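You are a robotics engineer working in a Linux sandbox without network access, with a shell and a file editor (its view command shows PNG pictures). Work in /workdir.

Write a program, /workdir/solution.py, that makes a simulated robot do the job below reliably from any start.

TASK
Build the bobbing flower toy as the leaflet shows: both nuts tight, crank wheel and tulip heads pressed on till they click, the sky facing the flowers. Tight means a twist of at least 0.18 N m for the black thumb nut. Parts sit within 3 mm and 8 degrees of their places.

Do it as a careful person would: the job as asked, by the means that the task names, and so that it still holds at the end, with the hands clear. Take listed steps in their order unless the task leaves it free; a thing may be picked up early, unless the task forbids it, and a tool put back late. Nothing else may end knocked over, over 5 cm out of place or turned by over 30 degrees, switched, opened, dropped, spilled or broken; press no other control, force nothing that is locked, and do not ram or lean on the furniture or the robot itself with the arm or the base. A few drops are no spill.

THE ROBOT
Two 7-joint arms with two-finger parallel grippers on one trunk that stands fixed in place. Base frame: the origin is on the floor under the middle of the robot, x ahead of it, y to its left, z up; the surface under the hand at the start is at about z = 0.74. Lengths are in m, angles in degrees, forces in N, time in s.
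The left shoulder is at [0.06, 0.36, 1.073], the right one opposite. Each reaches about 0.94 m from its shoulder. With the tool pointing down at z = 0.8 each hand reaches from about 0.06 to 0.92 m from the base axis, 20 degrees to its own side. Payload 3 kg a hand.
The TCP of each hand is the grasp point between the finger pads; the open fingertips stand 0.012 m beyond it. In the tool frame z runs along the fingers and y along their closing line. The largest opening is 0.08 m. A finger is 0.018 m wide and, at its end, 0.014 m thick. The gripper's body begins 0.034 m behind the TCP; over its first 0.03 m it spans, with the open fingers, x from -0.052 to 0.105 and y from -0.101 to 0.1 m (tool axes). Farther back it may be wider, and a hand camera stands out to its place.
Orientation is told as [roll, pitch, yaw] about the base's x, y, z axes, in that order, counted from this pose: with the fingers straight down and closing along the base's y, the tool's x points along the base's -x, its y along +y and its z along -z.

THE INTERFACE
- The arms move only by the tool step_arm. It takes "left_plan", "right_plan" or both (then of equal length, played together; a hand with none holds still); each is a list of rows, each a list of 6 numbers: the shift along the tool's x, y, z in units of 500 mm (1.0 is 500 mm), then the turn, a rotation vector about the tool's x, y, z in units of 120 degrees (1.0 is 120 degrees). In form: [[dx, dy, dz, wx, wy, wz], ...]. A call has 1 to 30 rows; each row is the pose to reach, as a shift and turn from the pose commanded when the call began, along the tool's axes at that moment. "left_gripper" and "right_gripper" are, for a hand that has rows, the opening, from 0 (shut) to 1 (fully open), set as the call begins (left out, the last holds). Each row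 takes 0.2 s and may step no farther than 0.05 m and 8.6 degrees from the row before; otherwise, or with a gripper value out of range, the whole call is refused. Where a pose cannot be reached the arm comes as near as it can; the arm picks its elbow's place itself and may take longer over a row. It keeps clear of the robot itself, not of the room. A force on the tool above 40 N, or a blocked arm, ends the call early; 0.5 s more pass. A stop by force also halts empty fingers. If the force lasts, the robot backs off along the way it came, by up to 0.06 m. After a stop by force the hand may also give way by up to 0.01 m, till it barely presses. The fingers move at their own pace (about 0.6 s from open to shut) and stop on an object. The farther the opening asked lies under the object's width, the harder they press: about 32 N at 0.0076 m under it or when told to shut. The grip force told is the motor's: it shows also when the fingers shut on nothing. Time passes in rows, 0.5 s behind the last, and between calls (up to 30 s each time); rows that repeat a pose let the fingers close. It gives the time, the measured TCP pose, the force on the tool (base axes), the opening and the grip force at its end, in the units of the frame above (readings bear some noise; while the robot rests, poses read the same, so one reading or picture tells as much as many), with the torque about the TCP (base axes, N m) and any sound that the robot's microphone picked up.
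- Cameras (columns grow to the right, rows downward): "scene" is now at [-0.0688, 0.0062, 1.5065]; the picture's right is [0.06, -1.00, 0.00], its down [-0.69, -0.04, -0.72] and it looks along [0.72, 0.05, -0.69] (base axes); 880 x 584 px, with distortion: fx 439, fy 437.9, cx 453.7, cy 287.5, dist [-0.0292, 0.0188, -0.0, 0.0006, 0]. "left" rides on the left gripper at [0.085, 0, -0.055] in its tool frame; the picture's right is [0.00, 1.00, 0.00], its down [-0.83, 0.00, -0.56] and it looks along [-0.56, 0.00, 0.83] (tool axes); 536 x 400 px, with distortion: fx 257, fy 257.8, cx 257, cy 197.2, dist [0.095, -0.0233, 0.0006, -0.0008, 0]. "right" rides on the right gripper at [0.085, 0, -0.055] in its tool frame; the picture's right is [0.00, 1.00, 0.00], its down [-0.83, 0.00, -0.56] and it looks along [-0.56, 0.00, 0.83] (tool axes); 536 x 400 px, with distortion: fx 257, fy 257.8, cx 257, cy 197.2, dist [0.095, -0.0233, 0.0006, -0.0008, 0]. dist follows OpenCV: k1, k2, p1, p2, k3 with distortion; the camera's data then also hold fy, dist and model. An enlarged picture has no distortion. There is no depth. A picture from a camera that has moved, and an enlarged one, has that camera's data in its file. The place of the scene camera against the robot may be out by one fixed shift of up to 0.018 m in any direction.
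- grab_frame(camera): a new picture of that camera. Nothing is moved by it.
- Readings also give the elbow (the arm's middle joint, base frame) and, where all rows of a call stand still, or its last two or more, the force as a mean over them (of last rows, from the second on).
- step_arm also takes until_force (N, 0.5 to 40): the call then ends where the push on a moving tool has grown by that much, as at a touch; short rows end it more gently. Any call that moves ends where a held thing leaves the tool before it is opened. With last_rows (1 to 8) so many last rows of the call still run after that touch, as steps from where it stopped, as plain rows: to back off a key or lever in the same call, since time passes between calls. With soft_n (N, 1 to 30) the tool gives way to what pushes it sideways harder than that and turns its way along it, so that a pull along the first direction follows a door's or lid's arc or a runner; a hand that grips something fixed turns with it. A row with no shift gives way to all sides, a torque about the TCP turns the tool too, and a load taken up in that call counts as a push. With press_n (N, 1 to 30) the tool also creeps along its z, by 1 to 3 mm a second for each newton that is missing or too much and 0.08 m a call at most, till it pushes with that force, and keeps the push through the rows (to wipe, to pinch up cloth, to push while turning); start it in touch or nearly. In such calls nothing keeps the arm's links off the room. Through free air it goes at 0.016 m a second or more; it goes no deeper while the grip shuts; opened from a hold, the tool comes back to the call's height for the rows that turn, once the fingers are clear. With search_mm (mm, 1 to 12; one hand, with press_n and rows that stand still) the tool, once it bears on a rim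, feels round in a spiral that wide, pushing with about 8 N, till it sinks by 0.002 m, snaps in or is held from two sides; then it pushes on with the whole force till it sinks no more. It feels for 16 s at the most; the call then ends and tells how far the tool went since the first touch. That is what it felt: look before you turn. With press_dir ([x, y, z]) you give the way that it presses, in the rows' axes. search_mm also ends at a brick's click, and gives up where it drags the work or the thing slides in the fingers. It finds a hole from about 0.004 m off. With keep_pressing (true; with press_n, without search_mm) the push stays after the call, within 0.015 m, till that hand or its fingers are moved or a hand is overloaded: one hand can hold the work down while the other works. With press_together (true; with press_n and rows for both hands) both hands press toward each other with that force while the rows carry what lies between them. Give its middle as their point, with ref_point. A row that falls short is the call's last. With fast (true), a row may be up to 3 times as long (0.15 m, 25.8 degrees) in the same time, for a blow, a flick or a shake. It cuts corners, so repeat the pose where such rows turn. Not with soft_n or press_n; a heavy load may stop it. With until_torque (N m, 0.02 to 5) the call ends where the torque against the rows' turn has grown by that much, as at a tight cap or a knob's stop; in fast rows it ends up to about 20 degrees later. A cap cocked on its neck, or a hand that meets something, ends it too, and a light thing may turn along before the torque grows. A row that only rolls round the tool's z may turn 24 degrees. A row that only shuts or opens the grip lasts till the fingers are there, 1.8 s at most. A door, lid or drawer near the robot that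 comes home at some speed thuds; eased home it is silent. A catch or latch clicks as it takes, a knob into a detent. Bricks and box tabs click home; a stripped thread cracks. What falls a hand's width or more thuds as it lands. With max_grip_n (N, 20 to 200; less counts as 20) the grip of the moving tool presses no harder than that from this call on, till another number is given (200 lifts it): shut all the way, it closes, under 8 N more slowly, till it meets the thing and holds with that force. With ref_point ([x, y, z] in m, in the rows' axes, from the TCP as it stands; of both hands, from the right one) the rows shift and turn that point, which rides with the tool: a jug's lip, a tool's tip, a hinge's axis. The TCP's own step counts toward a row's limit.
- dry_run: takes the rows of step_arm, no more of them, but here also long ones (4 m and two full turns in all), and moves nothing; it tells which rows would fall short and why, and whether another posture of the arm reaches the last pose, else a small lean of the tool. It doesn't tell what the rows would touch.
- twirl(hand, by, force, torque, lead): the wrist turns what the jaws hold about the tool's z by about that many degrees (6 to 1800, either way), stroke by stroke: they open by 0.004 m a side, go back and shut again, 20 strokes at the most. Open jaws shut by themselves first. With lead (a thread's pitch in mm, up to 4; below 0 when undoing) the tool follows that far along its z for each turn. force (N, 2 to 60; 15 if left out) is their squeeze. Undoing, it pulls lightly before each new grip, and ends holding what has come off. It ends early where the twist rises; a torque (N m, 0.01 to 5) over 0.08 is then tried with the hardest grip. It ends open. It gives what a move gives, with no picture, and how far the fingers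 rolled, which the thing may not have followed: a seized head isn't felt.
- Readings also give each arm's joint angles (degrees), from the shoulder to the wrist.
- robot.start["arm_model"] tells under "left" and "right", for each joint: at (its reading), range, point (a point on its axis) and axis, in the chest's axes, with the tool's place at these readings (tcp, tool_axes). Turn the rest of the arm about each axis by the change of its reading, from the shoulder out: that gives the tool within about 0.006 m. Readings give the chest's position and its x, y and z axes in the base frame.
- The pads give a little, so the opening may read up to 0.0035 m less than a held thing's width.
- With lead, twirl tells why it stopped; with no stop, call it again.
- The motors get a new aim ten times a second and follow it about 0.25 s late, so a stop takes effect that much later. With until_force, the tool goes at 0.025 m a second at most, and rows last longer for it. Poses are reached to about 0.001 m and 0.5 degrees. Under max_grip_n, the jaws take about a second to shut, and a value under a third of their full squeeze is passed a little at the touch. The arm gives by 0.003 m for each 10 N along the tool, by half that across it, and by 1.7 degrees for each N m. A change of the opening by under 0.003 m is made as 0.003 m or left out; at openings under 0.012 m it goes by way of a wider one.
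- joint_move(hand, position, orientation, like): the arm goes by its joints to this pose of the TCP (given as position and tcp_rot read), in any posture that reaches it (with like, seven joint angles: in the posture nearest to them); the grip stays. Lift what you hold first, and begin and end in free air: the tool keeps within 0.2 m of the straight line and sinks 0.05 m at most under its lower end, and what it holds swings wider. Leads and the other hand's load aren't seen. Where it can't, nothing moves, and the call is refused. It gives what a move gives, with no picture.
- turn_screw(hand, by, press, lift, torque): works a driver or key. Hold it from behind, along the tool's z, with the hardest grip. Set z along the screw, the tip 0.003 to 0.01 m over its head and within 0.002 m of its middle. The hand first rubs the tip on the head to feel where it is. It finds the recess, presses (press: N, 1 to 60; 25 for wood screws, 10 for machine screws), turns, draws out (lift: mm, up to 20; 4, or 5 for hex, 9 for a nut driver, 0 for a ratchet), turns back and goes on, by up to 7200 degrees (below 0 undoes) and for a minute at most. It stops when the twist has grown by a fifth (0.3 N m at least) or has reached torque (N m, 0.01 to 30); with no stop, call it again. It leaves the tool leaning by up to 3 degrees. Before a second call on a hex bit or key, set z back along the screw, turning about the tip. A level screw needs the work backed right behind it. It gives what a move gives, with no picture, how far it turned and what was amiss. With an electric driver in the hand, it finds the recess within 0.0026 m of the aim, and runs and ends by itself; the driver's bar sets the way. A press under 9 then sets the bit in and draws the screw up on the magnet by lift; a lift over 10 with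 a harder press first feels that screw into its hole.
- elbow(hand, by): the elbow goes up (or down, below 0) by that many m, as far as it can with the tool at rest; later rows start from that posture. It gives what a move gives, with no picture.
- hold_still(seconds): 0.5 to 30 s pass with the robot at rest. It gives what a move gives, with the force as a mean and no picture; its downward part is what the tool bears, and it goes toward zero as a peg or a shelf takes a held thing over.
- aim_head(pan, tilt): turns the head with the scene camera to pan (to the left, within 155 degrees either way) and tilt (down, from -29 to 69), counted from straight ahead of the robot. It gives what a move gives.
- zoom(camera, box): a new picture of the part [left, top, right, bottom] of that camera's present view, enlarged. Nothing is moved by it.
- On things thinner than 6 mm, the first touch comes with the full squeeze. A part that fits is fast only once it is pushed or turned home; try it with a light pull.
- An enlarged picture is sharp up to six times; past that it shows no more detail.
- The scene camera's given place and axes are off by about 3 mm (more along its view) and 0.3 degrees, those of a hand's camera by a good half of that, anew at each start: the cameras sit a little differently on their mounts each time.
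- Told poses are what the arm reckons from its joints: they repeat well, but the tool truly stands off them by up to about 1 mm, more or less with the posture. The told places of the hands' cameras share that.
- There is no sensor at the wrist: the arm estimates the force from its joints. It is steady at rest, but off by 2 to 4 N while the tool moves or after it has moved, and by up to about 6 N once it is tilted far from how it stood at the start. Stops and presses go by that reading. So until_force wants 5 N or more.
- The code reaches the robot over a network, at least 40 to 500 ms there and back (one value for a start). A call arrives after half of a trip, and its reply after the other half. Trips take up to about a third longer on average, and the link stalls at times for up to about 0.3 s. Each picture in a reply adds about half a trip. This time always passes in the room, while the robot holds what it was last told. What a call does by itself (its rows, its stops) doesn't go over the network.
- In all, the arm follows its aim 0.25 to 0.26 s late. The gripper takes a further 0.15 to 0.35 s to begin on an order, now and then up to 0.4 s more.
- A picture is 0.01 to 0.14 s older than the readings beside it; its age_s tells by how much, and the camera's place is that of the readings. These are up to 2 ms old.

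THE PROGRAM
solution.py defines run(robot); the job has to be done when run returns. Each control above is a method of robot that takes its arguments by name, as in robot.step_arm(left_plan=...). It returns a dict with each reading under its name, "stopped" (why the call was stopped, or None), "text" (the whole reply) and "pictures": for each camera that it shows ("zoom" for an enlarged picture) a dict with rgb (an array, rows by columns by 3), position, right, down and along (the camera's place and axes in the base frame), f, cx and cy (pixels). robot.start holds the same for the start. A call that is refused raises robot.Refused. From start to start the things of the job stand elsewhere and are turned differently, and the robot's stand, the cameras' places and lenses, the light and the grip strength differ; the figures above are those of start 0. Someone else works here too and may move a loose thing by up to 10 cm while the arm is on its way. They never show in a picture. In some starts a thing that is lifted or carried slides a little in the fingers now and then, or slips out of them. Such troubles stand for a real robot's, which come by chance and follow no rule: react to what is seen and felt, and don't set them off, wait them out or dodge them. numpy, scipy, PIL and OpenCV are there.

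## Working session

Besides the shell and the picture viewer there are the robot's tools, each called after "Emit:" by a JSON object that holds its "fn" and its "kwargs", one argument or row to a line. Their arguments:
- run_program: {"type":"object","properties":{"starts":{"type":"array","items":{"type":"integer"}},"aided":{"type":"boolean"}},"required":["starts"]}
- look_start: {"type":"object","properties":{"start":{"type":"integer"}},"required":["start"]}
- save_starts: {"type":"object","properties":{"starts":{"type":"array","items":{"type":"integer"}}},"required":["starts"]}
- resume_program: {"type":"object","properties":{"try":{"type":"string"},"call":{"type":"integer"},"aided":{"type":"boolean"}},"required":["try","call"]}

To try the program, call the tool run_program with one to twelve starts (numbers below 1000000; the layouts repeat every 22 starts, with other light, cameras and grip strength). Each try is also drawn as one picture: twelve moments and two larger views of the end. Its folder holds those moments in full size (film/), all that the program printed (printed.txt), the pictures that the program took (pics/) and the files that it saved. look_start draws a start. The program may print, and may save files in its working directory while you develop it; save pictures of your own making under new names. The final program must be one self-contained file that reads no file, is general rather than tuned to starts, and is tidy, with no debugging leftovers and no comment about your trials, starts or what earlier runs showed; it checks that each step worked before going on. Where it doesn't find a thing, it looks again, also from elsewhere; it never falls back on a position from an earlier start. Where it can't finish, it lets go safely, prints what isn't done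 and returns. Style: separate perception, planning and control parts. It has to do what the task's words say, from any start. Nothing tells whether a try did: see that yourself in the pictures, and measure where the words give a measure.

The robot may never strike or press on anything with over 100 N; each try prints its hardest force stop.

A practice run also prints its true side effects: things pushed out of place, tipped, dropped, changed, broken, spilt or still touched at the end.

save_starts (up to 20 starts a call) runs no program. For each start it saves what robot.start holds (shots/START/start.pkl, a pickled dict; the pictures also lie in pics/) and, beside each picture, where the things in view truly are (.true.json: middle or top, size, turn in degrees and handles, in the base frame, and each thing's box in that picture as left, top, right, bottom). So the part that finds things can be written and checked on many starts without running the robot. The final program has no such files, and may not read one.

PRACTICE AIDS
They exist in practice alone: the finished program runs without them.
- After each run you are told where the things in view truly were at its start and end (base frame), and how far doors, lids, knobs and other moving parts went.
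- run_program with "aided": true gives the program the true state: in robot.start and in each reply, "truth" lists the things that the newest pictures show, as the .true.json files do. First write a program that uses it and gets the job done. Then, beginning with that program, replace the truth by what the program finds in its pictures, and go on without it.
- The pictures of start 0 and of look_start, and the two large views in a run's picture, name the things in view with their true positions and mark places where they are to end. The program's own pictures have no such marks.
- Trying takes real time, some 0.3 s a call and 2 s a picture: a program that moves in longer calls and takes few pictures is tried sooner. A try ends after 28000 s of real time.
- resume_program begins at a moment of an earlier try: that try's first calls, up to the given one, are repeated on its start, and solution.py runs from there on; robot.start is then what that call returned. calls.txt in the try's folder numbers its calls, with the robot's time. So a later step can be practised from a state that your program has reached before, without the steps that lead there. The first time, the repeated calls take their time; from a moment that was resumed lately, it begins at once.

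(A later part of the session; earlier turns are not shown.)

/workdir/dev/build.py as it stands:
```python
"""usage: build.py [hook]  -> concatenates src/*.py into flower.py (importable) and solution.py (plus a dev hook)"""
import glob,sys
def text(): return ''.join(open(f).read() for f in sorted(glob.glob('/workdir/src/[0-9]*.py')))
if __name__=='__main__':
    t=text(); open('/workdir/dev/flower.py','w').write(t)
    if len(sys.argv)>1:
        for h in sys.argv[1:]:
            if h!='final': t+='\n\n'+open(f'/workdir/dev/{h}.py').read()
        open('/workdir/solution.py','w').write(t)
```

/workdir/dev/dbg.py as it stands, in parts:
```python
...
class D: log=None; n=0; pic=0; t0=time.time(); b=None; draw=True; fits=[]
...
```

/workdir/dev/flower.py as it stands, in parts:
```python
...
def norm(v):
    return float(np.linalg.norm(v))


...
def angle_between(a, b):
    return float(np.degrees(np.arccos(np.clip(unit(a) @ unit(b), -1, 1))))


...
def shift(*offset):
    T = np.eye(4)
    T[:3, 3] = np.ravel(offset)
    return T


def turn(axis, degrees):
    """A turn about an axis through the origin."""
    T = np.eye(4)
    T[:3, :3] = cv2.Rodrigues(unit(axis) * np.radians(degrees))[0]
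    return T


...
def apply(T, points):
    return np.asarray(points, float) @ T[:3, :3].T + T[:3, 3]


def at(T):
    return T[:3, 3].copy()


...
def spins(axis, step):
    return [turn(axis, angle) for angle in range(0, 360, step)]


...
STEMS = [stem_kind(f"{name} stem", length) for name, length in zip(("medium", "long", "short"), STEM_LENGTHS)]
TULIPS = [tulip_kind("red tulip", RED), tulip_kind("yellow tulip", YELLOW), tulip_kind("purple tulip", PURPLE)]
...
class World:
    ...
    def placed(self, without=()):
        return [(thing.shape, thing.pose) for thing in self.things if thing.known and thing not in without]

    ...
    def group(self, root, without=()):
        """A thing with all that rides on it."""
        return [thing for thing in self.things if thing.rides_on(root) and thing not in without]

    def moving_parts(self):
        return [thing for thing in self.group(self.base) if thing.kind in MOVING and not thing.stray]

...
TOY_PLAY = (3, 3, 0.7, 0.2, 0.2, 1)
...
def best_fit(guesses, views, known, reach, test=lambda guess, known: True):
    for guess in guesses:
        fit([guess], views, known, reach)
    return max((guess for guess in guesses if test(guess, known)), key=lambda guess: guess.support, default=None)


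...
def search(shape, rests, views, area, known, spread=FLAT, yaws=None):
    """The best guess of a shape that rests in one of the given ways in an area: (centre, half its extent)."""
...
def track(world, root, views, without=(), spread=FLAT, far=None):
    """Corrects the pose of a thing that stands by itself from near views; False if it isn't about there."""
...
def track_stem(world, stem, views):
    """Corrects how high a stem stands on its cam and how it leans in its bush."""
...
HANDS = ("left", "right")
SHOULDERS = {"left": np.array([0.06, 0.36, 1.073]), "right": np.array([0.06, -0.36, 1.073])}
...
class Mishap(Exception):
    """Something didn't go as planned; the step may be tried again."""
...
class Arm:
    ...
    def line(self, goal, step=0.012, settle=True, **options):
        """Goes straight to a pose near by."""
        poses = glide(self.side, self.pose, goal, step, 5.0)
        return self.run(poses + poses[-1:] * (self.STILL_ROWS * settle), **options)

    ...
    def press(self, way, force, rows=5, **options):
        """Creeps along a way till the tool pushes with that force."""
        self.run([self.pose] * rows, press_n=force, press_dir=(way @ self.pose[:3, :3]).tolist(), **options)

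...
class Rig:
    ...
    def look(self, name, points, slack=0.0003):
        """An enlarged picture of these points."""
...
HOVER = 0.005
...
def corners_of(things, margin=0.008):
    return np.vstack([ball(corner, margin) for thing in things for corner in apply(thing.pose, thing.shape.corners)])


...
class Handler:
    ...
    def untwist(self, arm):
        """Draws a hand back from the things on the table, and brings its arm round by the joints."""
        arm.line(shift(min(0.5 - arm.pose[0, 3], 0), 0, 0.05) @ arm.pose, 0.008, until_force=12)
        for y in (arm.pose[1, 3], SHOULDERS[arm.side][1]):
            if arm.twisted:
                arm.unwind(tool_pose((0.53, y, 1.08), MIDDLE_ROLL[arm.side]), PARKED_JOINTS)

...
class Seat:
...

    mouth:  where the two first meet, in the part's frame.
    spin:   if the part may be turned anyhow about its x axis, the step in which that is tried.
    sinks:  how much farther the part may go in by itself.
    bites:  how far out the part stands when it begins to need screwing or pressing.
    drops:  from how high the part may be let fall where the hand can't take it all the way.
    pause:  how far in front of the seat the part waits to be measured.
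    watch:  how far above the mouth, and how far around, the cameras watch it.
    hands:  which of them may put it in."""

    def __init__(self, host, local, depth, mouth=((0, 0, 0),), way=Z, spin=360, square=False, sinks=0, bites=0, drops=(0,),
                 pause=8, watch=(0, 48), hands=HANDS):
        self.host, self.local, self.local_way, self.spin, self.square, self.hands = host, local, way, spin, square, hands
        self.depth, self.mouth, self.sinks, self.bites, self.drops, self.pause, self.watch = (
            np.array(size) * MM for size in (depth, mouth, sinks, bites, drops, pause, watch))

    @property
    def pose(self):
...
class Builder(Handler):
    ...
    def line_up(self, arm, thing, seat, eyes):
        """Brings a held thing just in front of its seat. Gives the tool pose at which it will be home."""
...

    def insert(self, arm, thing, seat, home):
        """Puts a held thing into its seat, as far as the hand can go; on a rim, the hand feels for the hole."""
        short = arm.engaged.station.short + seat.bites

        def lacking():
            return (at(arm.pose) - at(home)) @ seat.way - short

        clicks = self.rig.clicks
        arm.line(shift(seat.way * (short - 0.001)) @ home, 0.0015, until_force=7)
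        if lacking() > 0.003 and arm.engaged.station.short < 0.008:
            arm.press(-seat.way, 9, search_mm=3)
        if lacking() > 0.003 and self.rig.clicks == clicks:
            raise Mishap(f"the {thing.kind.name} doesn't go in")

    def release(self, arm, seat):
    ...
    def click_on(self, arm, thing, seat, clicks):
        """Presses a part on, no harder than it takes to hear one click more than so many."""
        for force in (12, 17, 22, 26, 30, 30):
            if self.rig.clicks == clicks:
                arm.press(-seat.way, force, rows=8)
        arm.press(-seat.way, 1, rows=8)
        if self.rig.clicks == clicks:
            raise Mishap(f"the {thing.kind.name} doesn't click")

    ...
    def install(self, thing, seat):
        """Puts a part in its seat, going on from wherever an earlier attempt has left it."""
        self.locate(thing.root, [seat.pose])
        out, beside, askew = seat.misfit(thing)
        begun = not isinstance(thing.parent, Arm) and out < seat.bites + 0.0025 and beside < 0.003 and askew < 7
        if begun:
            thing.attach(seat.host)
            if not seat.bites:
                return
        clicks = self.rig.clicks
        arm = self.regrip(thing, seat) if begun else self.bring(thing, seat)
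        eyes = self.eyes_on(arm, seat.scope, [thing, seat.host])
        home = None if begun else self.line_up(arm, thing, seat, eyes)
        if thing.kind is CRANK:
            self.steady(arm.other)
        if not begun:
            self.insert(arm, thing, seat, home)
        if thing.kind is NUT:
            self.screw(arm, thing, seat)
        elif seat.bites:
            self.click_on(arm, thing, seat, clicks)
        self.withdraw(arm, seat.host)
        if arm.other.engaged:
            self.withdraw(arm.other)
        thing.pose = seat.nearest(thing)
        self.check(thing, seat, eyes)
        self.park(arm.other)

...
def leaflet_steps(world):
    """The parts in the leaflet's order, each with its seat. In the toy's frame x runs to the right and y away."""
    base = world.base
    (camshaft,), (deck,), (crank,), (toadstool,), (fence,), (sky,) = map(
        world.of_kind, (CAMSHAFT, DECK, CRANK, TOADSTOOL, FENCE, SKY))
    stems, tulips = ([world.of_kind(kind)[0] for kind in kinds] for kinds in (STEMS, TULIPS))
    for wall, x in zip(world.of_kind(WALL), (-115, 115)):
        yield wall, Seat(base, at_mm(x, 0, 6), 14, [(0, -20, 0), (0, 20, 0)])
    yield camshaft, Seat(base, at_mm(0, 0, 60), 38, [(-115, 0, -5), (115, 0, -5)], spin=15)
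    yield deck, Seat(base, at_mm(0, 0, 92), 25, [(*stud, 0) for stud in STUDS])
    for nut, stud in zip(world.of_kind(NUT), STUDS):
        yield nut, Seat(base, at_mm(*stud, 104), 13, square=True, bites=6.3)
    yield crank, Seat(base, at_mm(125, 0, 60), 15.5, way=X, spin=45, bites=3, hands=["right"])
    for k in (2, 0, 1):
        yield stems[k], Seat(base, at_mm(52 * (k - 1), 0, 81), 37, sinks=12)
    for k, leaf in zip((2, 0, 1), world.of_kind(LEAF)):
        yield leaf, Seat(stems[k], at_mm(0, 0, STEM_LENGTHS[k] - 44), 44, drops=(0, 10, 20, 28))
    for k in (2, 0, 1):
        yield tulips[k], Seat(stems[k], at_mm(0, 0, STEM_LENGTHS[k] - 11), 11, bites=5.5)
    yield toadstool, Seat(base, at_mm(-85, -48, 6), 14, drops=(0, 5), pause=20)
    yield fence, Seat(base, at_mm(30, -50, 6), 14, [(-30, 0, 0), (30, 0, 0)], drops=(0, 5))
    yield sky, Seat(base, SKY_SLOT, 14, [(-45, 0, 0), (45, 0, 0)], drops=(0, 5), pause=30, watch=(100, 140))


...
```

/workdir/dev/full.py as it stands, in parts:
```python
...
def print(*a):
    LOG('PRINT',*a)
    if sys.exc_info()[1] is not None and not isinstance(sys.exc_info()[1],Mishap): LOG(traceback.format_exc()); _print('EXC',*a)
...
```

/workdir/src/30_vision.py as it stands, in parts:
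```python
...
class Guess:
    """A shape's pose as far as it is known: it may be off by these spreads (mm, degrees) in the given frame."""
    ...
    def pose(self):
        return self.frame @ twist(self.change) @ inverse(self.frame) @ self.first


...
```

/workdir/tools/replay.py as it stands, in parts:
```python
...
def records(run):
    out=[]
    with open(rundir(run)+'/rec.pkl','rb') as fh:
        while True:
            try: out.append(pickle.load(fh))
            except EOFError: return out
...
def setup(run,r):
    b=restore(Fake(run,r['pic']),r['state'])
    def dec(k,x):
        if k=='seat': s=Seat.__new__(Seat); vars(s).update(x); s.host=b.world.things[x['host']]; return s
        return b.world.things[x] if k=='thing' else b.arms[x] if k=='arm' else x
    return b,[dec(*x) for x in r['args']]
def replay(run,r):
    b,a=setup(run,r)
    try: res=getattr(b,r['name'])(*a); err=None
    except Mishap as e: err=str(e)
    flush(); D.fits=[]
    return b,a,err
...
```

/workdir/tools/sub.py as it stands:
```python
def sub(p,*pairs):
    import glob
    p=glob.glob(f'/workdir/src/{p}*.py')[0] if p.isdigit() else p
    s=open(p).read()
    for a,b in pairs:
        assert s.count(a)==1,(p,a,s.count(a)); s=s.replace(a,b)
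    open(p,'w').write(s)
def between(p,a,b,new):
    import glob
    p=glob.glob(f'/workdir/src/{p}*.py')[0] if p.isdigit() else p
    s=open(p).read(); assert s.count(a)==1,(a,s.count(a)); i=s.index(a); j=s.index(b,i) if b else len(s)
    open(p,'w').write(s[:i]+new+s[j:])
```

```bash
cd /workdir && cat tools/replay.py; cat > /tmp/t3.py <<'E'
import re,glob,sys,numpy as np
for f in sorted(glob.glob('runs/05[235]_start*/log.txt')):
    L=open(f).read().split('\n'); 
    for i,l in enumerate(L):
        m=re.search(r'insert (left|right) (.*)',l)
        if not m or 'tulip' in l: continue
        out=[]
        def pos(x):
            k=re.search(r'\[\s*([-\d.]+)\s+([-\d.]+)\s+([-\d.]+)\s*\] yaw (\S+) lean (\d+)\S* F \[\s*([-\d.]+)\s+([-\d.]+)\s+([-\d.]+)',x); return np.array([float(v) for v in k.groups()]) if k else None
        j=i-1
        while 'step_arm '+m.group(1) not in L[j]: j-=1
        p0=pos(L[j])
        for x in L[i+1:i+25]:
            if 'withdraw' in x or 'screw' in x: break
            if '!!' in x: out.append('FAIL'); break
            p=pos(x)
            if p is not None:
                t='S' if 'search' in x else 'P'+re.search(r"'press_n': (\d+)",x).group(1) if 'press_n' in x else 'T' if 'STOP' in x else 'L'
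                out.append(f"{t}:{np.linalg.norm(p0[:3]-p[:3]):.1f}")
            elif 'heard' in x: out.append('*')
        if any(o[0] in 'SF' for o in out) or 'crank' in l: print(m.group(2),f.split('/')[1][9:],' '.join(out))
E
python /tmp/t3.py | sort
```

```text
"offline replay of recorded perception steps"
import sys,glob,json,os
os.makedirs('/tmp/off',exist_ok=True); os.chdir('/tmp/off')
exec(open('/workdir/dev/flower.py').read()+open('/workdir/dev/dbg.py').read())
D.record=False; VERB=[True]
def LOG(*a):
    if VERB[0]: print(*a)
def rundir(run): return sorted(glob.glob(f'/workdir/runs/*{run}*'))[-1]
def records(run):
    out=[]
    with open(rundir(run)+'/rec.pkl','rb') as fh:
        while True:
            try: out.append(pickle.load(fh))
            except EOFError: return out
class Fake:
    start=None
    class Refused(Exception): pass
    def __init__(s,run,pic): s.files=sorted(glob.glob(rundir(run)+'/pics/*_zoom.png'),key=lambda f:int(os.path.basename(f).split('_')[0])); s.k=pic+int(os.environ.get('OFF',0))
    def zoom(s,camera,box):
        f=s.files[s.k]; s.k+=1; d=json.load(open(f[:-3]+'json')); d['rgb']=cv2.imread(f)[...,::-1].copy()
        return dict(pictures=dict(zoom=d),text='')
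def setup(run,r):
    b=restore(Fake(run,r['pic']),r['state'])
    def dec(k,x):
        if k=='seat': s=Seat.__new__(Seat); vars(s).update(x); s.host=b.world.things[x['host']]; return s
        return b.world.things[x] if k=='thing' else b.arms[x] if k=='arm' else x
    return b,[dec(*x) for x in r['args']]
def replay(run,r):
    b,a=setup(run,r)
    try: res=getattr(b,r['name'])(*a); err=None
    except Mishap as e: err=str(e)
    flush(); D.fits=[]
    return b,a,err
def show(ns,cols=3,scale=.8):
    sys.path.insert(0,'/workdir/tools'); from mont import mont; from PIL import Image
    mont([Image.open(f'/tmp/off/ov/{n:04d}.jpg').convert('RGB') for n in ns if os.path.exists(f'/tmp/off/ov/{n:04d}.jpg')],'/workdir/pics/a.png',cols,scale)
if __name__=='__main__':
    run=sys.argv[1]; R=records(run); lo,hi=int(sys.argv[2]),int(sys.argv[3]); os.system('rm -f /tmp/off/ov/*')
    for r in R:
        if lo<=r['n']<=hi: print('##',r['n'],r['name']); print('   =>',replay(run,r)[2])
    show(range(lo,hi+6),*(map(eval,sys.argv[4:6])))
crank wheel 311 L:17.6 P12:20.6 P17:24.7 P22:29.0 * * P1:23.3
crank wheel 312 L:17.3 P12:21.8 P17:26.2 * * P1:23.7
crank wheel 313 L:17.5 P12:21.6 P17:24.9 P22:28.6 * * P1:23.1
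crank wheel 314 L:17.8 P12:21.3 P17:25.0 P22:28.8 * * P1:23.5
crank wheel 315 L:17.4 P12:22.1 P17:25.5 P22:29.8 * * P1:23.3
crank wheel 316 L:18.2 P12:21.3 P17:23.8 P22:28.5 * * P1:22.4
crank wheel 317 L:17.8 P12:21.9 P17:24.4 P22:28.9 * * P1:23.6
crank wheel 318 T:8.5 S:23.7 P12:23.9 P17:27.7 * * P1:23.5
crank wheel 319 L:18.2 P12:20.5 P17:23.7 P22:28.2 * * P1:23.5
crank wheel 320 L:17.7 P12:22.5 P17:27.0 * * P1:23.9
crank wheel 321 L:17.1 P12:20.8 P17:24.0 P22:28.2 * * P1:22.6
crank wheel 322 T:8.3 S:23.9 P12:24.3 P17:26.0 P22:29.5 * * P1:22.9
crank wheel 323 L:16.9 P12:21.1 P17:24.0 P22:28.4 * * P1:23.4
crank wheel 324 T:6.6 S:21.2 P12:25.4 P17:28.7 P22:32.5 * * P1:27.2
crank wheel 325 T:7.5 S:20.2 P12:25.7 P17:29.5 * * P1:26.9
crank wheel 326 L:17.4 P12:22.6 P17:25.4 P22:29.8 * * P1:23.7
crank wheel 327 L:17.9 P12:21.7 P17:25.6 * * P1:22.0
crank wheel 328 L:17.3 P12:21.6 P17:25.4 P22:29.7 * * P1:24.7
crank wheel 329 T:8.0 S:23.7 P12:23.9 P17:26.0 P22:31.0 * * P1:24.2
crank wheel 330 L:18.5 P12:21.8 P17:25.4 P22:28.8 * * P1:23.4
crank wheel 331 L:17.3 P12:21.5 P17:26.4 * * P1:22.7
crank wheel 332 L:18.0 P12:21.4 P17:24.4 P22:28.7 * * P1:22.4
crank wheel 333 L:17.8 P12:20.5 P17:22.9 P22:26.9 * * P1:22.6
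crank wheel 334 L:17.7 P12:21.1 P17:24.3 P22:28.5 * * P1:22.4
crank wheel 335 L:16.7 P12:20.6 P17:23.9 P22:27.6 * * P1:22.0
crank wheel 337 L:18.1 P12:22.4 P17:26.4 * * P1:23.8
crank wheel 338 L:18.4 P12:23.2 P17:26.1 * * P1:23.1
crank wheel 339 L:17.5 P12:22.3 P17:26.8 * * P1:23.3
crank wheel 340 L:17.8 P12:21.2 P17:24.6 P22:28.6 * * P1:23.1
crank wheel 341 L:17.7 P12:22.6 P17:27.4 * * P1:24.2
crank wheel 342 L:17.8 P12:20.6 P17:23.9 P22:27.5 * * P1:20.7
crank wheel 343 L:17.6 P12:21.7 P17:26.1 * * P1:23.3
crank wheel 344 L:16.9 P12:21.3 P17:25.1 * * P1:21.9
crank wheel 345 L:17.8 P12:23.1 P17:26.8 * * P1:24.3
crank wheel 346 L:17.9 P12:22.7 P17:27.6 * * P1:24.5
deck 344 T:26.4 S:26.8 FAIL
fence 333 T:6.3 S:18.9
leaf pair 316 L:45.2 L:46.0 S:46.2 FAIL
leaf pair 321 L:45.1 L:46.1 S:48.1
long stem 329 T:9.3 S:44.2
long stem 341 T:8.6 S:42.9
long stem 343 T:8.6 S:44.9
nut 312 T:6.5 S:12.0
nut 313 T:7.0 S:13.5
nut 325 T:6.1 S:11.5
nut 334 T:6.5 S:12.0
sky 320 T:3.3 S:5.0 FAIL
sky 330 T:5.7 S:20.4
sky 333 T:8.5 S:20.3
toadstool 317 T:7.1 S:18.4
toadstool 319 T:6.8 S:18.0
toadstool 323 T:7.3 S:18.9
toadstool 325 T:5.7 S:19.9
wall 313 T:5.7 S:17.9
wall 320 T:9.1 S:19.5
wall 330 T:8.7 S:18.6
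wall 332 T:6.6 S:18.6
wall 336 T:15.5 S:19.4
wall 337 T:6.1 S:18.2
wall 338 T:6.9 S:18.7
wall 339 T:6.3 S:18.6
wall 340 T:8.3 S:18.6
wall 341 T:7.4 S:18.7
```

```bash
cd /workdir && cat > /tmp/e.py <<'E'
import sys; sys.path.insert(0,'/workdir/tools')
from sub import sub, between
sub('70',('''        arm.line(shift(min(0.5 - arm.pose[0, 3], 0), 0, 0.05) @ arm.pose, 0.008, until_force=12)
        for y in (arm.pose[1, 3], SHOULDERS[arm.side][1]):
            if arm.twisted:
''','''        clear = arm.line(shift(min(0.5 - arm.pose[0, 3], 0), 0, 0.05) @ arm.pose, 0.008, until_force=12)
        for y in (arm.pose[1, 3], SHOULDERS[arm.side][1]):
            if clear and arm.twisted:
'''),
('''    def insert(self, arm, thing, seat, home):
        """Puts a held thing into its seat, as far as the hand can go; on a rim, the hand feels for the hole."""
        short = arm.engaged.station.short + seat.bites

        def lacking():
            return (at(arm.pose) - at(home)) @ seat.way - short

        clicks = self.rig.clicks
        arm.line(shift(seat.way * (short - 0.001)) @ home, 0.0015, until_force=7)
        if lacking() > 0.003 and arm.engaged.station.short < 0.008:
            arm.press(-seat.way, 9, search_mm=3)
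        if lacking() > 0.003 and self.rig.clicks == clicks:
            raise Mishap(f"the {thing.kind.name} doesn't go in")
''','''    def insert(self, arm, thing, seat, home, feel=True):
        """Puts a held thing into its seat as far as the hand can go, and tells whether it is in; it may feel for the hole."""
        short = arm.engaged.station.short + seat.bites

        def lacking():
            return (at(arm.pose) - at(home)) @ seat.way - short

        clicks = self.rig.clicks
        arm.line(shift(seat.way * (short - 0.001)) @ home, 0.0015, until_force=7)
        if feel and lacking() > 0.003 and arm.engaged.station.short < 0.008:
            arm.press(-seat.way, 9, search_mm=3)
        return lacking() <= 0.003 or self.rig.clicks > clicks

    def peck(self, arm, thing, seat, home, eyes):
        """The same onto a stem's tip. That gives way to a hand which feels about, so after a miss the hand rises and aims anew."""
        for k in range(9):
            aim = shift(apply(turn(Z, 137 * k), X) * 0.0013 * (k > 1)) @ home
            arm.line(shift(seat.way * (seat.depth + 0.002)) @ aim, 0.002, until_force=7)
            if self.insert(arm, thing, seat, aim, feel=False):
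                return True
            arm.line(shift(seat.way * (seat.depth + HOVER)) @ aim, 0.003)
            home = self.line_up(arm, thing, seat, eyes)
        return False
'''),
('''        if not begun:
            self.insert(arm, thing, seat, home)
''','''        if not (begun or (self.peck(arm, thing, seat, home, eyes) if thing.kind in TULIPS else self.insert(arm, thing, seat, home))):
            raise Mishap(f"the {thing.kind.name} doesn't go in")
'''),
('''        for force in (12, 17, 22, 26, 30, 30):
            if self.rig.clicks == clicks:
                arm.press(-seat.way, force, rows=8)
''','''        for force in (12, 17, 22, 26, 30, 30):
            if self.rig.clicks == clicks:
                arm.press(-seat.way, min(force, seat.firmest + 2 * len(self.failures)), rows=8)
'''),
('''    hands:  which of them may put it in."""''','''    hands:  which of them may put it in.
    firmest: the hardest push (N) that it is given at the first attempt; a harder one might wedge it."""'''),
('''                 pause=8, watch=(0, 48), hands=HANDS):
        self.host, self.local, self.local_way, self.spin, self.square, self.hands = host, local, way, spin, square, hands
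''','''                 pause=8, watch=(0, 48), hands=HANDS, firmest=30):
        self.host, self.local, self.local_way, self.spin, self.square = host, local, way, spin, square
        self.hands, self.firmest = hands, firmest
'''))
sub('80',("11, bites=5.5)","11, bites=5.5, firmest=17)"))
E
python /tmp/e.py; python dev/build.py; cat > /tmp/c.py <<'E'
import sys
exec(open('/workdir/tools/replay.py').read().split("if __name__")[0])
VERB[0]=False; D.draw=False
for run in sys.argv[1:]:
    for r in records(run):
        if r['name']!='check' or not 11+4<=r['args'][0][1]: continue
        b,(thing,seat,eyes)=setup(run,r)
        if thing.kind not in TULIPS: continue
        world=b.world
        stems = [part for part in world.moving_parts() if part.kind in STEMS]
        views = [b.rig.look(name, corners_of([thing, *stems], 0.02), 0.0015) for name in eyes]
        track(world, world.base, views, [thing], TOY_PLAY, 0.015)
        ok=[track_stem(world, stem, views) for stem in stems]
        g=best_fit([Guess(thing.shape,thing.pose@T,shift(thing.middle),(3,3,3,12,12,15)) for T in spins(Z,24)[:3]],views,world.placed([thing]),.004)
        print(run[-3:],thing.kind.name[0],ok,f'{g.support:.2f}',g.points,f'tilt {angle_between(g.pose[:3,2],Z):.1f} rel {angle_between(g.pose[:3,2],seat.way):.1f}',((apply(g.pose,thing.shape.middle)-thing.middle)*1000).round(1),flush=True)
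E
export OMP_NUM_THREADS=1; (timeout 200 python /tmp/c.py 055_start345 052_start318 052_start320 055_start331 055_start332 055_start333 055_start334 > /tmp/c1 2>&1 &) ; timeout 200 python /tmp/c.py 052_start314 055_start346 053_start343 055_start335 055_start337 055_start338 055_start342 > /tmp/c2 2>&1; sleep 3; cat /tmp/c1 /tmp/c2
```

```text
345 p [True, True, True] 0.97 193 tilt 4.3 rel 1.9 [-0.4 -0.7 -0.9]
345 r [True, True, np.False_] 0.68 246 tilt 11.7 rel 9.3 [0.2 3.9 2.1]
345 y [True, True, True] 0.94 199 tilt 2.9 rel 1.2 [ 0.4 -0.1  0.2]
318 p [True, True, True] 0.92 173 tilt 2.0 rel 1.0 [ 0.3 -1.   0.4]
318 r [True, True, True] 0.94 266 tilt 3.5 rel 1.3 [ 0.7 -1.2 -1.9]
318 y [True, True, True] 0.99 197 tilt 1.5 rel 1.5 [ 0.4 -0.6 -0.1]
320 p [True, True, True] 0.93 250 tilt 4.8 rel 4.0 [-0.4 -1.4 -0.7]
320 r [True, True, True] 0.97 247 tilt 2.2 rel 0.1 [ 0.3 -0.2 -1. ]
320 y [True, True, True] 0.97 264 tilt 5.9 rel 3.6 [-0.3  0.6  0.3]
331 p [True, True, True] 0.92 217 tilt 1.9 rel 1.0 [-0.4  0.4  0.7]
331 r [True, True, True] 0.90 265 tilt 3.1 rel 0.3 [ 0.2 -0.1 -1.1]
331 y [True, True, True] 0.92 241 tilt 3.5 rel 1.3 [-0.3 -1.   0.5]
332 p [True, True, True] 0.88 225 tilt 3.8 rel 2.0 [ 0.1 -0.3  0.5]
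332 r [True, True, True] 0.96 210 tilt 3.1 rel 1.1 [-0.  -0.2 -1.6]
332 y [True, True, True] 0.98 260 tilt 2.2 rel 0.6 [ 0.1 -0.6  0.4]
333 p [True, True, True] 0.90 141 tilt 2.0 rel 1.0 [-0.6 -0.6  1.1]
333 r [True, True, True] 0.98 270 tilt 3.5 rel 1.5 [ 0.  -0.1 -0.9]
333 y [True, True, True] 0.95 264 tilt 2.2 rel 2.5 [-0.2 -0.3  0.8]
334 p [True, True, True] 0.94 219 tilt 6.3 rel 4.6 [ 0.2 -0.2  0.9]
334 r [True, True, True] 0.99 267 tilt 1.0 rel 0.5 [ 0.2 -0.5 -1.4]
334 y [True, True, True] 0.95 183 tilt 1.2 rel 1.3 [-0.  -0.2  0.3]
314 p [True, True, True] 0.81 231 tilt 3.0 rel 0.4 [ 0.2 -0.3  0.4]
314 r [True, True, True] 0.98 259 tilt 0.2 rel 1.6 [-0.2  0.1  0.4]
314 y [True, True, True] 0.98 192 tilt 1.4 rel 1.7 [0.3 0.1 0.4]
346 p [True, True, True] 0.96 253 tilt 1.7 rel 1.0 [-0.1 -0.4  0.8]
346 r [True, True, True] 0.93 276 tilt 2.8 rel 3.0 [-0.1  0.4  0.1]
346 y [True, True, True] 0.98 252 tilt 2.5 rel 0.8 [0.2 0.1 1.7]
343 p [True, True, True] 0.92 192 tilt 2.7 rel 1.0 [ 0.4 -0.3  0.9]
343 r [True, True, True] 0.97 265 tilt 0.7 rel 1.3 [ 0.6 -0.4 -1.5]
343 y [True, True, True] 0.97 199 tilt 0.3 rel 1.4 [ 0.4 -0.   1.9]
335 p [True, True, True] 0.93 229 tilt 3.6 rel 1.0 [ 0.2 -0.2  0.7]
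335 r [True, True, True] 0.89 265 tilt 3.1 rel 1.3 [ 0.2 -0.1 -0.2]
335 y [True, True, True] 0.96 196 tilt 2.4 rel 0.6 [0.3 0.1 0.4]
337 p [True, True, True] 0.96 233 tilt 2.0 rel 0.4 [ 0.3 -0.2 -0.7]
337 r [True, True, True] 0.94 264 tilt 0.6 rel 1.0 [-0.  -0.  -0.2]
337 y [True, True, True] 0.99 253 tilt 2.4 rel 1.2 [ 0.3 -0.2  1.5]
338 p [True, True, True] 0.93 240 tilt 2.9 rel 1.4 [-0.  -0.1 -0.5]
338 r [True, True, True] 0.91 243 tilt 7.2 rel 5.8 [ 0.  -0.3 -1.6]
338 y [True, True, True] 0.96 188 tilt 2.0 rel 0.1 [ 0.3 -0.3  0.3]
342 p [True, True, True] 0.88 222 tilt 4.1 rel 2.0 [ 0.1 -0.5  0.7]
342 r [True, True, True] 0.94 185 tilt 0.3 rel 1.3 [ 0.3 -0.3 -0.4]
342 y [True, True, True] 0.96 169 tilt 0.8 rel 1.3 [ 0.3 -0.3 -0.1]
```

```bash
cd /workdir && cat src/10_geometry.py && sed -n 1,290p src/30_vision.py
```

```text
"""Builds the bobbing flower toy as its leaflet shows.

The file has six parts: geometry, the shapes of the things, perception, planning, control and the job.
Poses are 4 x 4 matrices in the robot's base frame, in metres; shapes are written in millimetres.
"""
import contextlib
import copy
import functools
import itertools

import cv2
import numpy as np
from scipy.spatial import cKDTree
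from scipy.spatial.transform import Rotation

# ======================================================================================================
# Geometry
# ======================================================================================================

MM = 0.001
X, Y, Z = np.eye(3)
TABLE = 0.74


def unit(v):
    v = np.asarray(v, float)
    return v / np.maximum(np.linalg.norm(v, axis=-1, keepdims=True), 1e-12)


def norm(v):
    return float(np.linalg.norm(v))


def wrap(angle):
    return (angle + 180.0) % 360.0 - 180.0


def angle_between(a, b):
    return float(np.degrees(np.arccos(np.clip(unit(a) @ unit(b), -1, 1))))


def heading(v):
    return float(np.degrees(np.arctan2(v[1], v[0])))


def shift(*offset):
    T = np.eye(4)
    T[:3, 3] = np.ravel(offset)
    return T


def turn(axis, degrees):
    """A turn about an axis through the origin."""
    T = np.eye(4)
    T[:3, :3] = cv2.Rodrigues(unit(axis) * np.radians(degrees))[0]
    return T


def turn_about(point, rotation):
    """The same turn, about a point."""
    return shift(point) @ rotation @ shift(-np.asarray(point))


def turn_onto(a, b):
    """The smallest turn that takes the direction a to the direction b."""
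    axis = np.cross(a, b)
    if norm(axis) < 1e-9:
        axis = np.cross(a, X if abs(unit(a)[0]) < 0.9 else Y)
    return turn(axis, angle_between(a, b))


def turn_vector(T):
    """The rotation vector of a pose, in degrees."""
    return Rotation.from_matrix(T[:3, :3]).as_rotvec(degrees=True)


def twist(six):
    """The pose for a shift and a rotation vector in radians."""
    return shift(six[:3]) @ turn(six[3:], np.degrees(norm(six[3:])))


def inverse(T):
    out = np.eye(4)
    out[:3, :3] = T[:3, :3].T
    out[:3, 3] = -T[:3, :3].T @ T[:3, 3]
    return out


def between(a, b, share):
    """The pose that lies at that share of the way from a to b."""
    change = inverse(a) @ b
    return a @ twist(share * np.append(at(change), np.radians(turn_vector(change))))


def apply(T, points):
    return np.asarray(points, float) @ T[:3, :3].T + T[:3, 3]


def at(T):
    return T[:3, 3].copy()


def at_mm(x, y, z):
    return shift(x * MM, y * MM, z * MM)


def grid(*axes):
    return np.array(list(itertools.product(*axes)), float)


def steps(low, high, step):
    return np.linspace(low, high, int(round((high - low) / step)) + 1)


# ======================================================================================================
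# Perception
# ======================================================================================================

class Palette:
    """Tells for each colour how likely it is to be each of the paints, after balancing on the table's colour."""

    BALANCED_CLOTH = np.array([82.0, 100.0, 116.0])
    # paint: (log red over green, log blue over green, log brightness over the table's), their spreads and, if rare, a weight
    SAMPLES = [
        (CLOTH, (-0.17, 0.125, -0.2), (0.05, 0.05, 0.55)),
        (WOOD, (0.22, -0.32, -0.35), (0.08, 0.075, 0.42)),
        (DARK, (-0.03, 0.03, -1.15), (0.08, 0.08, 0.36)),
        (DARK, (0.24, -0.33, -1.75), (0.13, 0.15, 0.4)),
        (DARK, (0.0, 0.0, -0.3), (0.06, 0.06, 0.4), 0.6),
        (GREEN, (-0.64, -0.6, -0.6), (0.11, 0.11, 0.45)),
        (LIME, (-0.51, -0.83, -0.45), (0.07, 0.15, 0.45)),
        (LIME, (-0.37, -0.72, -0.35), (0.06, 0.1, 0.45)),
        (BLUE, (-0.36, 0.57, -0.75), (0.2, 0.13, 0.5)),
        (ORANGE, (0.63, -0.89, -0.35), (0.1, 0.24, 0.45)),
        (RED, (0.95, -0.04, -0.6), (0.2, 0.1, 0.55)),
        (YELLOW, (0.13, -1.25, -0.1), (0.07, 0.33, 0.4)),
        (PURPLE, (0.4, 0.75, -0.5), (0.12, 0.13, 0.45)),
        (WHITE, (-0.01, -0.01, 0.05), (0.055, 0.055, 0.42)),
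        (AZURE, (-0.36, 0.22, 0.1), (0.06, 0.05, 0.4)),
    ]
    GLOSSY = (GREEN, LIME, ORANGE, RED, YELLOW, PURPLE)
    SHEENS = ((0.5, 0.2), (1.4, 0.1))   # how much white light may lie over a glossy paint, and how often

    def __init__(self, samples):
        """The samples are colours from around the table top, which is the commonest tint among them."""
        tints = self.features(samples)[:, :2]
        alike = np.linalg.norm(tints[:, None] - tints[None], axis=2) < 0.05
        cloth = self.cloth = np.median(samples[alike[alike.sum(axis=1).argmax()]], axis=0)
        levels = np.arange(64) * 4 + 1.5
        colours = np.stack(np.meshgrid(levels, levels, levels, indexing="ij"), axis=-1).reshape(-1, 3)
        features = self.features(colours * (self.BALANCED_CLOTH / cloth))
        odds = np.zeros((PLAIN + 1, len(colours)), np.float32)
        for paint, *sample in self.SAMPLES:
            for mean, spread, weight in self.variants(paint, *sample):
                far = (((features - mean) / spread) ** 2).sum(axis=1)
                odds[paint] += weight * (1 + far / 10) ** -6.5 / np.prod(spread)
        self.table = odds / (odds.sum(axis=0) + 0.02)

    def variants(self, paint, mean, spread, weight=1):
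        yield mean, spread, weight
        tint = np.exp([mean[0], 0, mean[1]])
        for sheen, weight in self.SHEENS * (paint in self.GLOSSY):
            r, g, b = np.log(tint / tint.mean() + sheen)
            yield (r - g, b - g, mean[2] - 0.1), (0.04 + abs(r - g) / 8, 0.04 + abs(b - g) / 8, 0.5), weight

    @staticmethod
    def features(rgb):
        r, g, b = np.log(rgb.T + 6.0)
        return np.column_stack([r - g, b - g, np.log(rgb.mean(axis=1) + 6.0) - np.log(106.0)])

    def chance(self, paint, rgb):
        level = np.clip(rgb, 0, 255).astype(np.int32) >> 2
        return self.table[paint, (level[..., 0] << 12) + (level[..., 1] << 6) + level[..., 2]]


class Camera:
    """A pinhole camera; its axes are the picture's right, its down and the way it looks."""

    def __init__(self, origin, axes, focal, middle, size):
        self.origin, self.axes, self.focal = np.array(origin, float), np.array(axes, float), float(focal)
        self.middle, self.size = np.array(middle, float), np.array(size)

    def project(self, points):
        local = (points - self.origin) @ self.axes.T
        depth = np.maximum(local[..., 2], 1e-3)
        return local[..., :2] * (self.focal / depth[..., None]) + self.middle, depth

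    def shows(self, pixels, margin=3):
        return np.all((pixels > margin) & (pixels < self.size - 1 - margin), axis=-1)

    def rays(self, pixels):
        """Directions through the pixels, scaled to unit depth."""
        flat = (np.asarray(pixels, float) - self.middle) / self.focal
        return flat @ self.axes[:2] + self.axes[2]

    def box_around(self, points):
        """The part of the picture to enlarge so that it shows these points."""
        pixels = np.clip(self.project(np.asarray(points))[0], 0, self.size)
        low, high = pixels.min(axis=0), pixels.max(axis=0)
        half = self.size / 2 * np.clip(((high - low + 8) / self.size).max(), 1 / 6, 0.99)
        middle = np.clip((low + high) / 2, half, self.size - half)
        return [int(round(edge)) for edge in (*(middle - half), *(middle + half))]


class View(Camera):
    """An enlarged picture, with how far its camera may be off (slack) and the hands as they stood in it."""

    def __init__(self, picture, name, camera, slack, hands, palette):
        self.rgb = cv2.GaussianBlur(np.asarray(picture["rgb"], np.float32), (0, 0), 0.7)
        super().__init__(camera.origin, camera.axes, picture["f"], (picture["cx"], picture["cy"]), self.rgb.shape[1::-1])
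        self.name, self.slack, self.hands, self.palette = name, slack, hands, palette
        self._chances = {}

    def colours(self, pixels):
        return cv2.remap(self.rgb, pixels.astype(np.float32), None, cv2.INTER_LINEAR, borderMode=cv2.BORDER_REPLICATE)

    def chances(self, paint):
        if paint not in self._chances:
            self._chances[paint] = self.palette.chance(paint, self.rgb)
        return self._chances[paint]


def cast(view, placed, pixels):
    """Depth, paint and owner of what each pixel would show of the placed shapes; -1 where it shows none."""
    depth, paint, owner = np.full(len(pixels), np.inf), np.full(len(pixels), -1), np.full(len(pixels), -1)
    rays = view.rays(pixels)
    for index, (shape, T) in enumerate(placed):
        eye, local = apply(inverse(T), view.origin), rays @ T[:3, :3]
        toward = shape.middle - eye
        along = unit(local) @ toward
        near = np.flatnonzero((toward @ toward - along ** 2 < shape.radius ** 2) & (along > -shape.radius))
        faces = np.flatnonzero(((shape.centre - eye) * shape.normal).sum(axis=1) < -1e-9)
        if not len(near) or not len(faces):
            continue
        spokes = shape.quads[faces] - eye
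        planes = np.cross(spokes, np.roll(spokes, -1, axis=1))
        inside = np.ones((len(near), len(faces)), bool)
        for k in range(4):
            inside &= local[near] @ planes[:, k].T <= 1e-15
        ray, face = np.nonzero(inside)
        ray, face = near[ray], faces[face]
        slope = np.minimum((local[ray] * shape.normal[face]).sum(axis=1), -1e-9)
        far = ((shape.centre[face] - eye) * shape.normal[face]).sum(axis=1) / slope
        far = far + shape.inlay[face] * 0.0015 / slope
        order = np.argsort(-far)
        order = order[far[order] < depth[ray[order]]]
        depth[ray[order]], paint[ray[order]], owner[ray[order]] = far[order], shape.paint[face[order]], index
    return depth, paint, owner


class Outline:
    """Points on the visible paint borders of a shape, with their normals in the picture pointing away from it."""

    def __init__(self, view, shape, T, others=(), count=160):
        eye = apply(inverse(T), view.origin)
        front = np.append(((shape.centre - eye) * shape.normal).sum(axis=1) < 0, False)[shape.sides]
        paints = np.append(shape.paint, -1)[shape.sides]
        ends, depth = view.project(apply(T, shape.edges))
        border = (front[:, 0] != front[:, 1]) | (front[:, 0] & (paints[:, 0] != paints[:, 1]))
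        length = np.linalg.norm(ends[:, 1] - ends[:, 0], axis=1) * (border & (depth.min(axis=1) > 0.01))
        total = np.cumsum(np.minimum(length, 3000))
        marks = np.arange(0.5, total[-1], 2.0)
        edge = np.searchsorted(total, marks)
        part = 1 - (total[edge] - marks) / np.minimum(length[edge], 3000)
        part = part * depth[edge, 0] / (part * depth[edge, 0] + (1 - part) * depth[edge, 1])
        points = shape.edges[edge, 0] + (shape.edges[edge, 1] - shape.edges[edge, 0]) * part[:, None]
        pixels, depth = view.project(apply(T, points))
        chosen = np.flatnonzero(view.shows(pixels, 5))
        chosen = chosen[::1 + len(chosen) // (2 * count)]
        edge, points, pixels, depth = (a[chosen] for a in (edge, points, pixels, depth))
        normal = unit(ends[edge, 1] - ends[edge, 0]) @ [[0, 1], [-1, 0]]
        probes = np.vstack([pixels - 0.4 * normal, pixels + 0.4 * normal])
        far, paint, owner = (a.reshape(2, -1) for a in cast(view, [(shape, T), *others], probes))
        inner = np.argmin(np.where(owner == 0, far, np.inf), axis=0)
        each = np.arange(len(edge))
        own, other = paint[inner, each], paint[1 - inner, each]
        good = (owner[inner, each] == 0) & (own != other) & (own != PLAIN) & (far.min(axis=0) > depth - 0.004)
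        good &= np.where(owner[1 - inner, each] == 0, other != PLAIN, far[1 - inner, each] > depth - 0.001)
        self.points, self.pixels, self.depth = points[good], pixels[good], depth[good]
        self.normal = (normal * (1 - 2 * inner)[:, None])[good]
        self.own, self.other = own[good], np.where(other == PLAIN, -1, other)[good]

    def match(self, view, reach):
        """How far along its normal each point's border lies in the picture, and how plain the evidence is."""
        if not len(self.points):
            return np.zeros(0), np.zeros(0)
        grain = np.median(self.depth) / view.focal
        stride = max(1.0, 0.0002 / grain)
        deep, span = int(np.clip(0.0013 / grain / stride, 3, 6)), int(np.clip(reach / grain / stride, 2, 60))
        offsets = np.arange(-span, span + 1)
        probes = stride * np.arange(-span - deep, span + deep + 1)
        rgb = view.colours(self.pixels[:, None] + probes[None, :, None] * self.normal[:, None])

        def beside(values, k):
            return values[:, deep + k:deep + k + len(offsets)]

        def fading(paint, way):
            """How much less of a paint lies that way; glossy things show their paint only some way in."""
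            chance = view.palette.chance(paint[:, None], rgb)
            far, near, beyond = ((beside(chance, way * k) + beside(chance, way * (k + 1))) / 2 for k in (-deep, -3, 2))
            return np.maximum(near, 0.7 * far) - beyond

        leaving = fading(self.own, 1)
        evidence = np.clip(np.where(self.other[:, None] < 0, leaving, 0.6 * leaving + 0.4 * fading(self.other, -1)), 0, 1)
        root = np.sqrt(rgb + 4)
        before, here, after = (np.linalg.norm(beside(root, k + 1) - beside(root, k - 1), axis=2) for k in (-1, 0, 1))
        peak = (here >= before) & (here >= after)
        score = peak * evidence * np.sqrt(here) * np.exp(-(offsets / (span + 1.0)) ** 2)
        best = (np.arange(len(score)), score.argmax(axis=1))
        fine = (after[best] - before[best]) / np.maximum(2 * (2 * here[best] - before[best] - after[best]), 1e-6)
        strength = peak[best] * np.clip(evidence[best] * 2, 0, 1) * np.clip(here[best] / 0.4, 0, 1)
        return stride * (offsets[best[1]] + np.clip(fine, -0.5, 0.5)), strength


class Guess:
    """A shape's pose as far as it is known: it may be off by these spreads (mm, degrees) in the given frame."""

    def __init__(self, shape, pose, frame, spread):
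        self.shape, self.first, self.frame = shape, pose, frame
        self.spread = np.maximum(spread, 1e-3) * np.array([MM] * 3 + [np.pi / 180] * 3)
        self.change = np.zeros(6)
        self.support, self.points, self.camera_shifts = 0, 0, {}

    @property
    def pose(self):
        return self.frame @ twist(self.change) @ inverse(self.frame) @ self.first


OUTLINE_BIAS = 0.0002   # by about so much an outline as a whole may look wider or narrower than it is


def fit(guesses, views, others=(), reach=0.004):
    """Moves the guesses till their outlines lie on the borders in the views; each camera may shift by its slack.

    Each guess gets the cameras' shifts and its support: the share of its outline that was found, as a geometric mean
    over the views."""
    cameras = sorted({view.name for view in views})
    slots = {camera: 6 * len(guesses) + 3 * k for k, camera in enumerate(cameras)}
    slack = {view.name: view.slack for view in views}
    spread = np.concatenate([guess.spread for guess in guesses] + [[slack[camera]] * 3 for camera in cameras])
    state = np.concatenate([guess.change for guess in guesses] + [np.zeros(3 * len(cameras))])
    origins = [view.origin for view in views]

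    def take(state):
        for k, guess in enumerate(guesses):
            guess.change = state[6 * k:6 * k + 6]
        for view, origin in zip(views, origins):
            view.origin = origin + state[slots[view.name]:][:3]

    def sight(reach):
        found = []
        for (k, guess), view in itertools.product(enumerate(guesses), views):
            rest = [(g.shape, g.pose) for g in guesses if g is not guess] + list(others) + view.hands
            outline = Outline(view, guess.shape, guess.pose, rest)
            offset, strength = outline.match(view, reach)
            if len(offset):
                found.append((k, view, outline, outline.pixels + offset[:, None] * outline.normal, strength))
        return found

    def misfit(k, view, outline, targets):
        """Distances (m) of the outline's points from their borders, their noise, and their derivatives."""
        guess = guesses[k]
        points = apply(guess.pose, outline.points)
        pixels, depth = view.project(points)
        across = outline.normal @ view.axes[:2]
        across -= np.outer(((pixels - view.middle) * outline.normal).sum(axis=1) / view.focal, view.axes[2])
        levers = points - apply(guess.frame, guess.change[:3])
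        rates = np.zeros((len(points), len(state)))
        rates[:, 6 * k:6 * k + 3] = across @ guess.frame[:3, :3]
        rates[:, 6 * k + 3:6 * k + 6] = np.cross(levers, across) @ guess.frame[:3, :3]
        rates[:, slots[view.name]:slots[view.name] + 3] = -across
        errors = ((pixels - targets) * outline.normal).sum(axis=1) * depth / view.focal
        return errors, np.hypot(0.5 * depth / view.focal, 0.00015), rates

    ladder = [reach]
    while ladder[-1] > 0.0012:
        ladder.append(ladder[-1] * 0.6)
    for rung in [reach] + ladder + [0.0008]:
        found = sight(rung)
        for narrowing in (0.6, 0.35, 0.2, 0.2):
            normal, pull = np.diag(spread ** -2.0), -state / spread ** 2
            for k, view, outline, targets, strength in found:
                errors, noise, rates = misfit(k, view, outline, targets)
                width = np.maximum(rung * narrowing, 1.5 * noise)
                weights = strength / (1 + (errors / width) ** 2) ** 2 / np.maximum(noise, width / 3) ** 2
                weights *= min(1.0, 50 / len(errors))
                common = weights / (weights.sum() + OUTLINE_BIAS ** -2)
                normal += rates.T @ ((rates - common @ rates) * weights[:, None])
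                pull -= rates.T @ ((errors - common @ errors) * weights)
            state = state + np.linalg.solve(normal, pull)
            take(state)
    tally = np.zeros((len(guesses), 3))
    for k, view, outline, targets, strength in found:
        errors, noise, _ = misfit(k, view, outline, targets)
        say, share = min(len(errors), 40), ((np.abs(errors) < 3 * noise) & (strength > 0.4)).mean()
        tally[k] += say * np.log(max(share, 0.08)), say, len(errors)
    for guess, (logs, say, count) in zip(guesses, tally):
        guess.support, guess.points = np.exp(logs / max(say, 1)) * min(say / 20, 1), int(count)
        guess.camera_shifts = {camera: state[slot:slot + 3] for camera, slot in slots.items()}
    for view, origin in zip(views, origins):
        view.origin = origin
```

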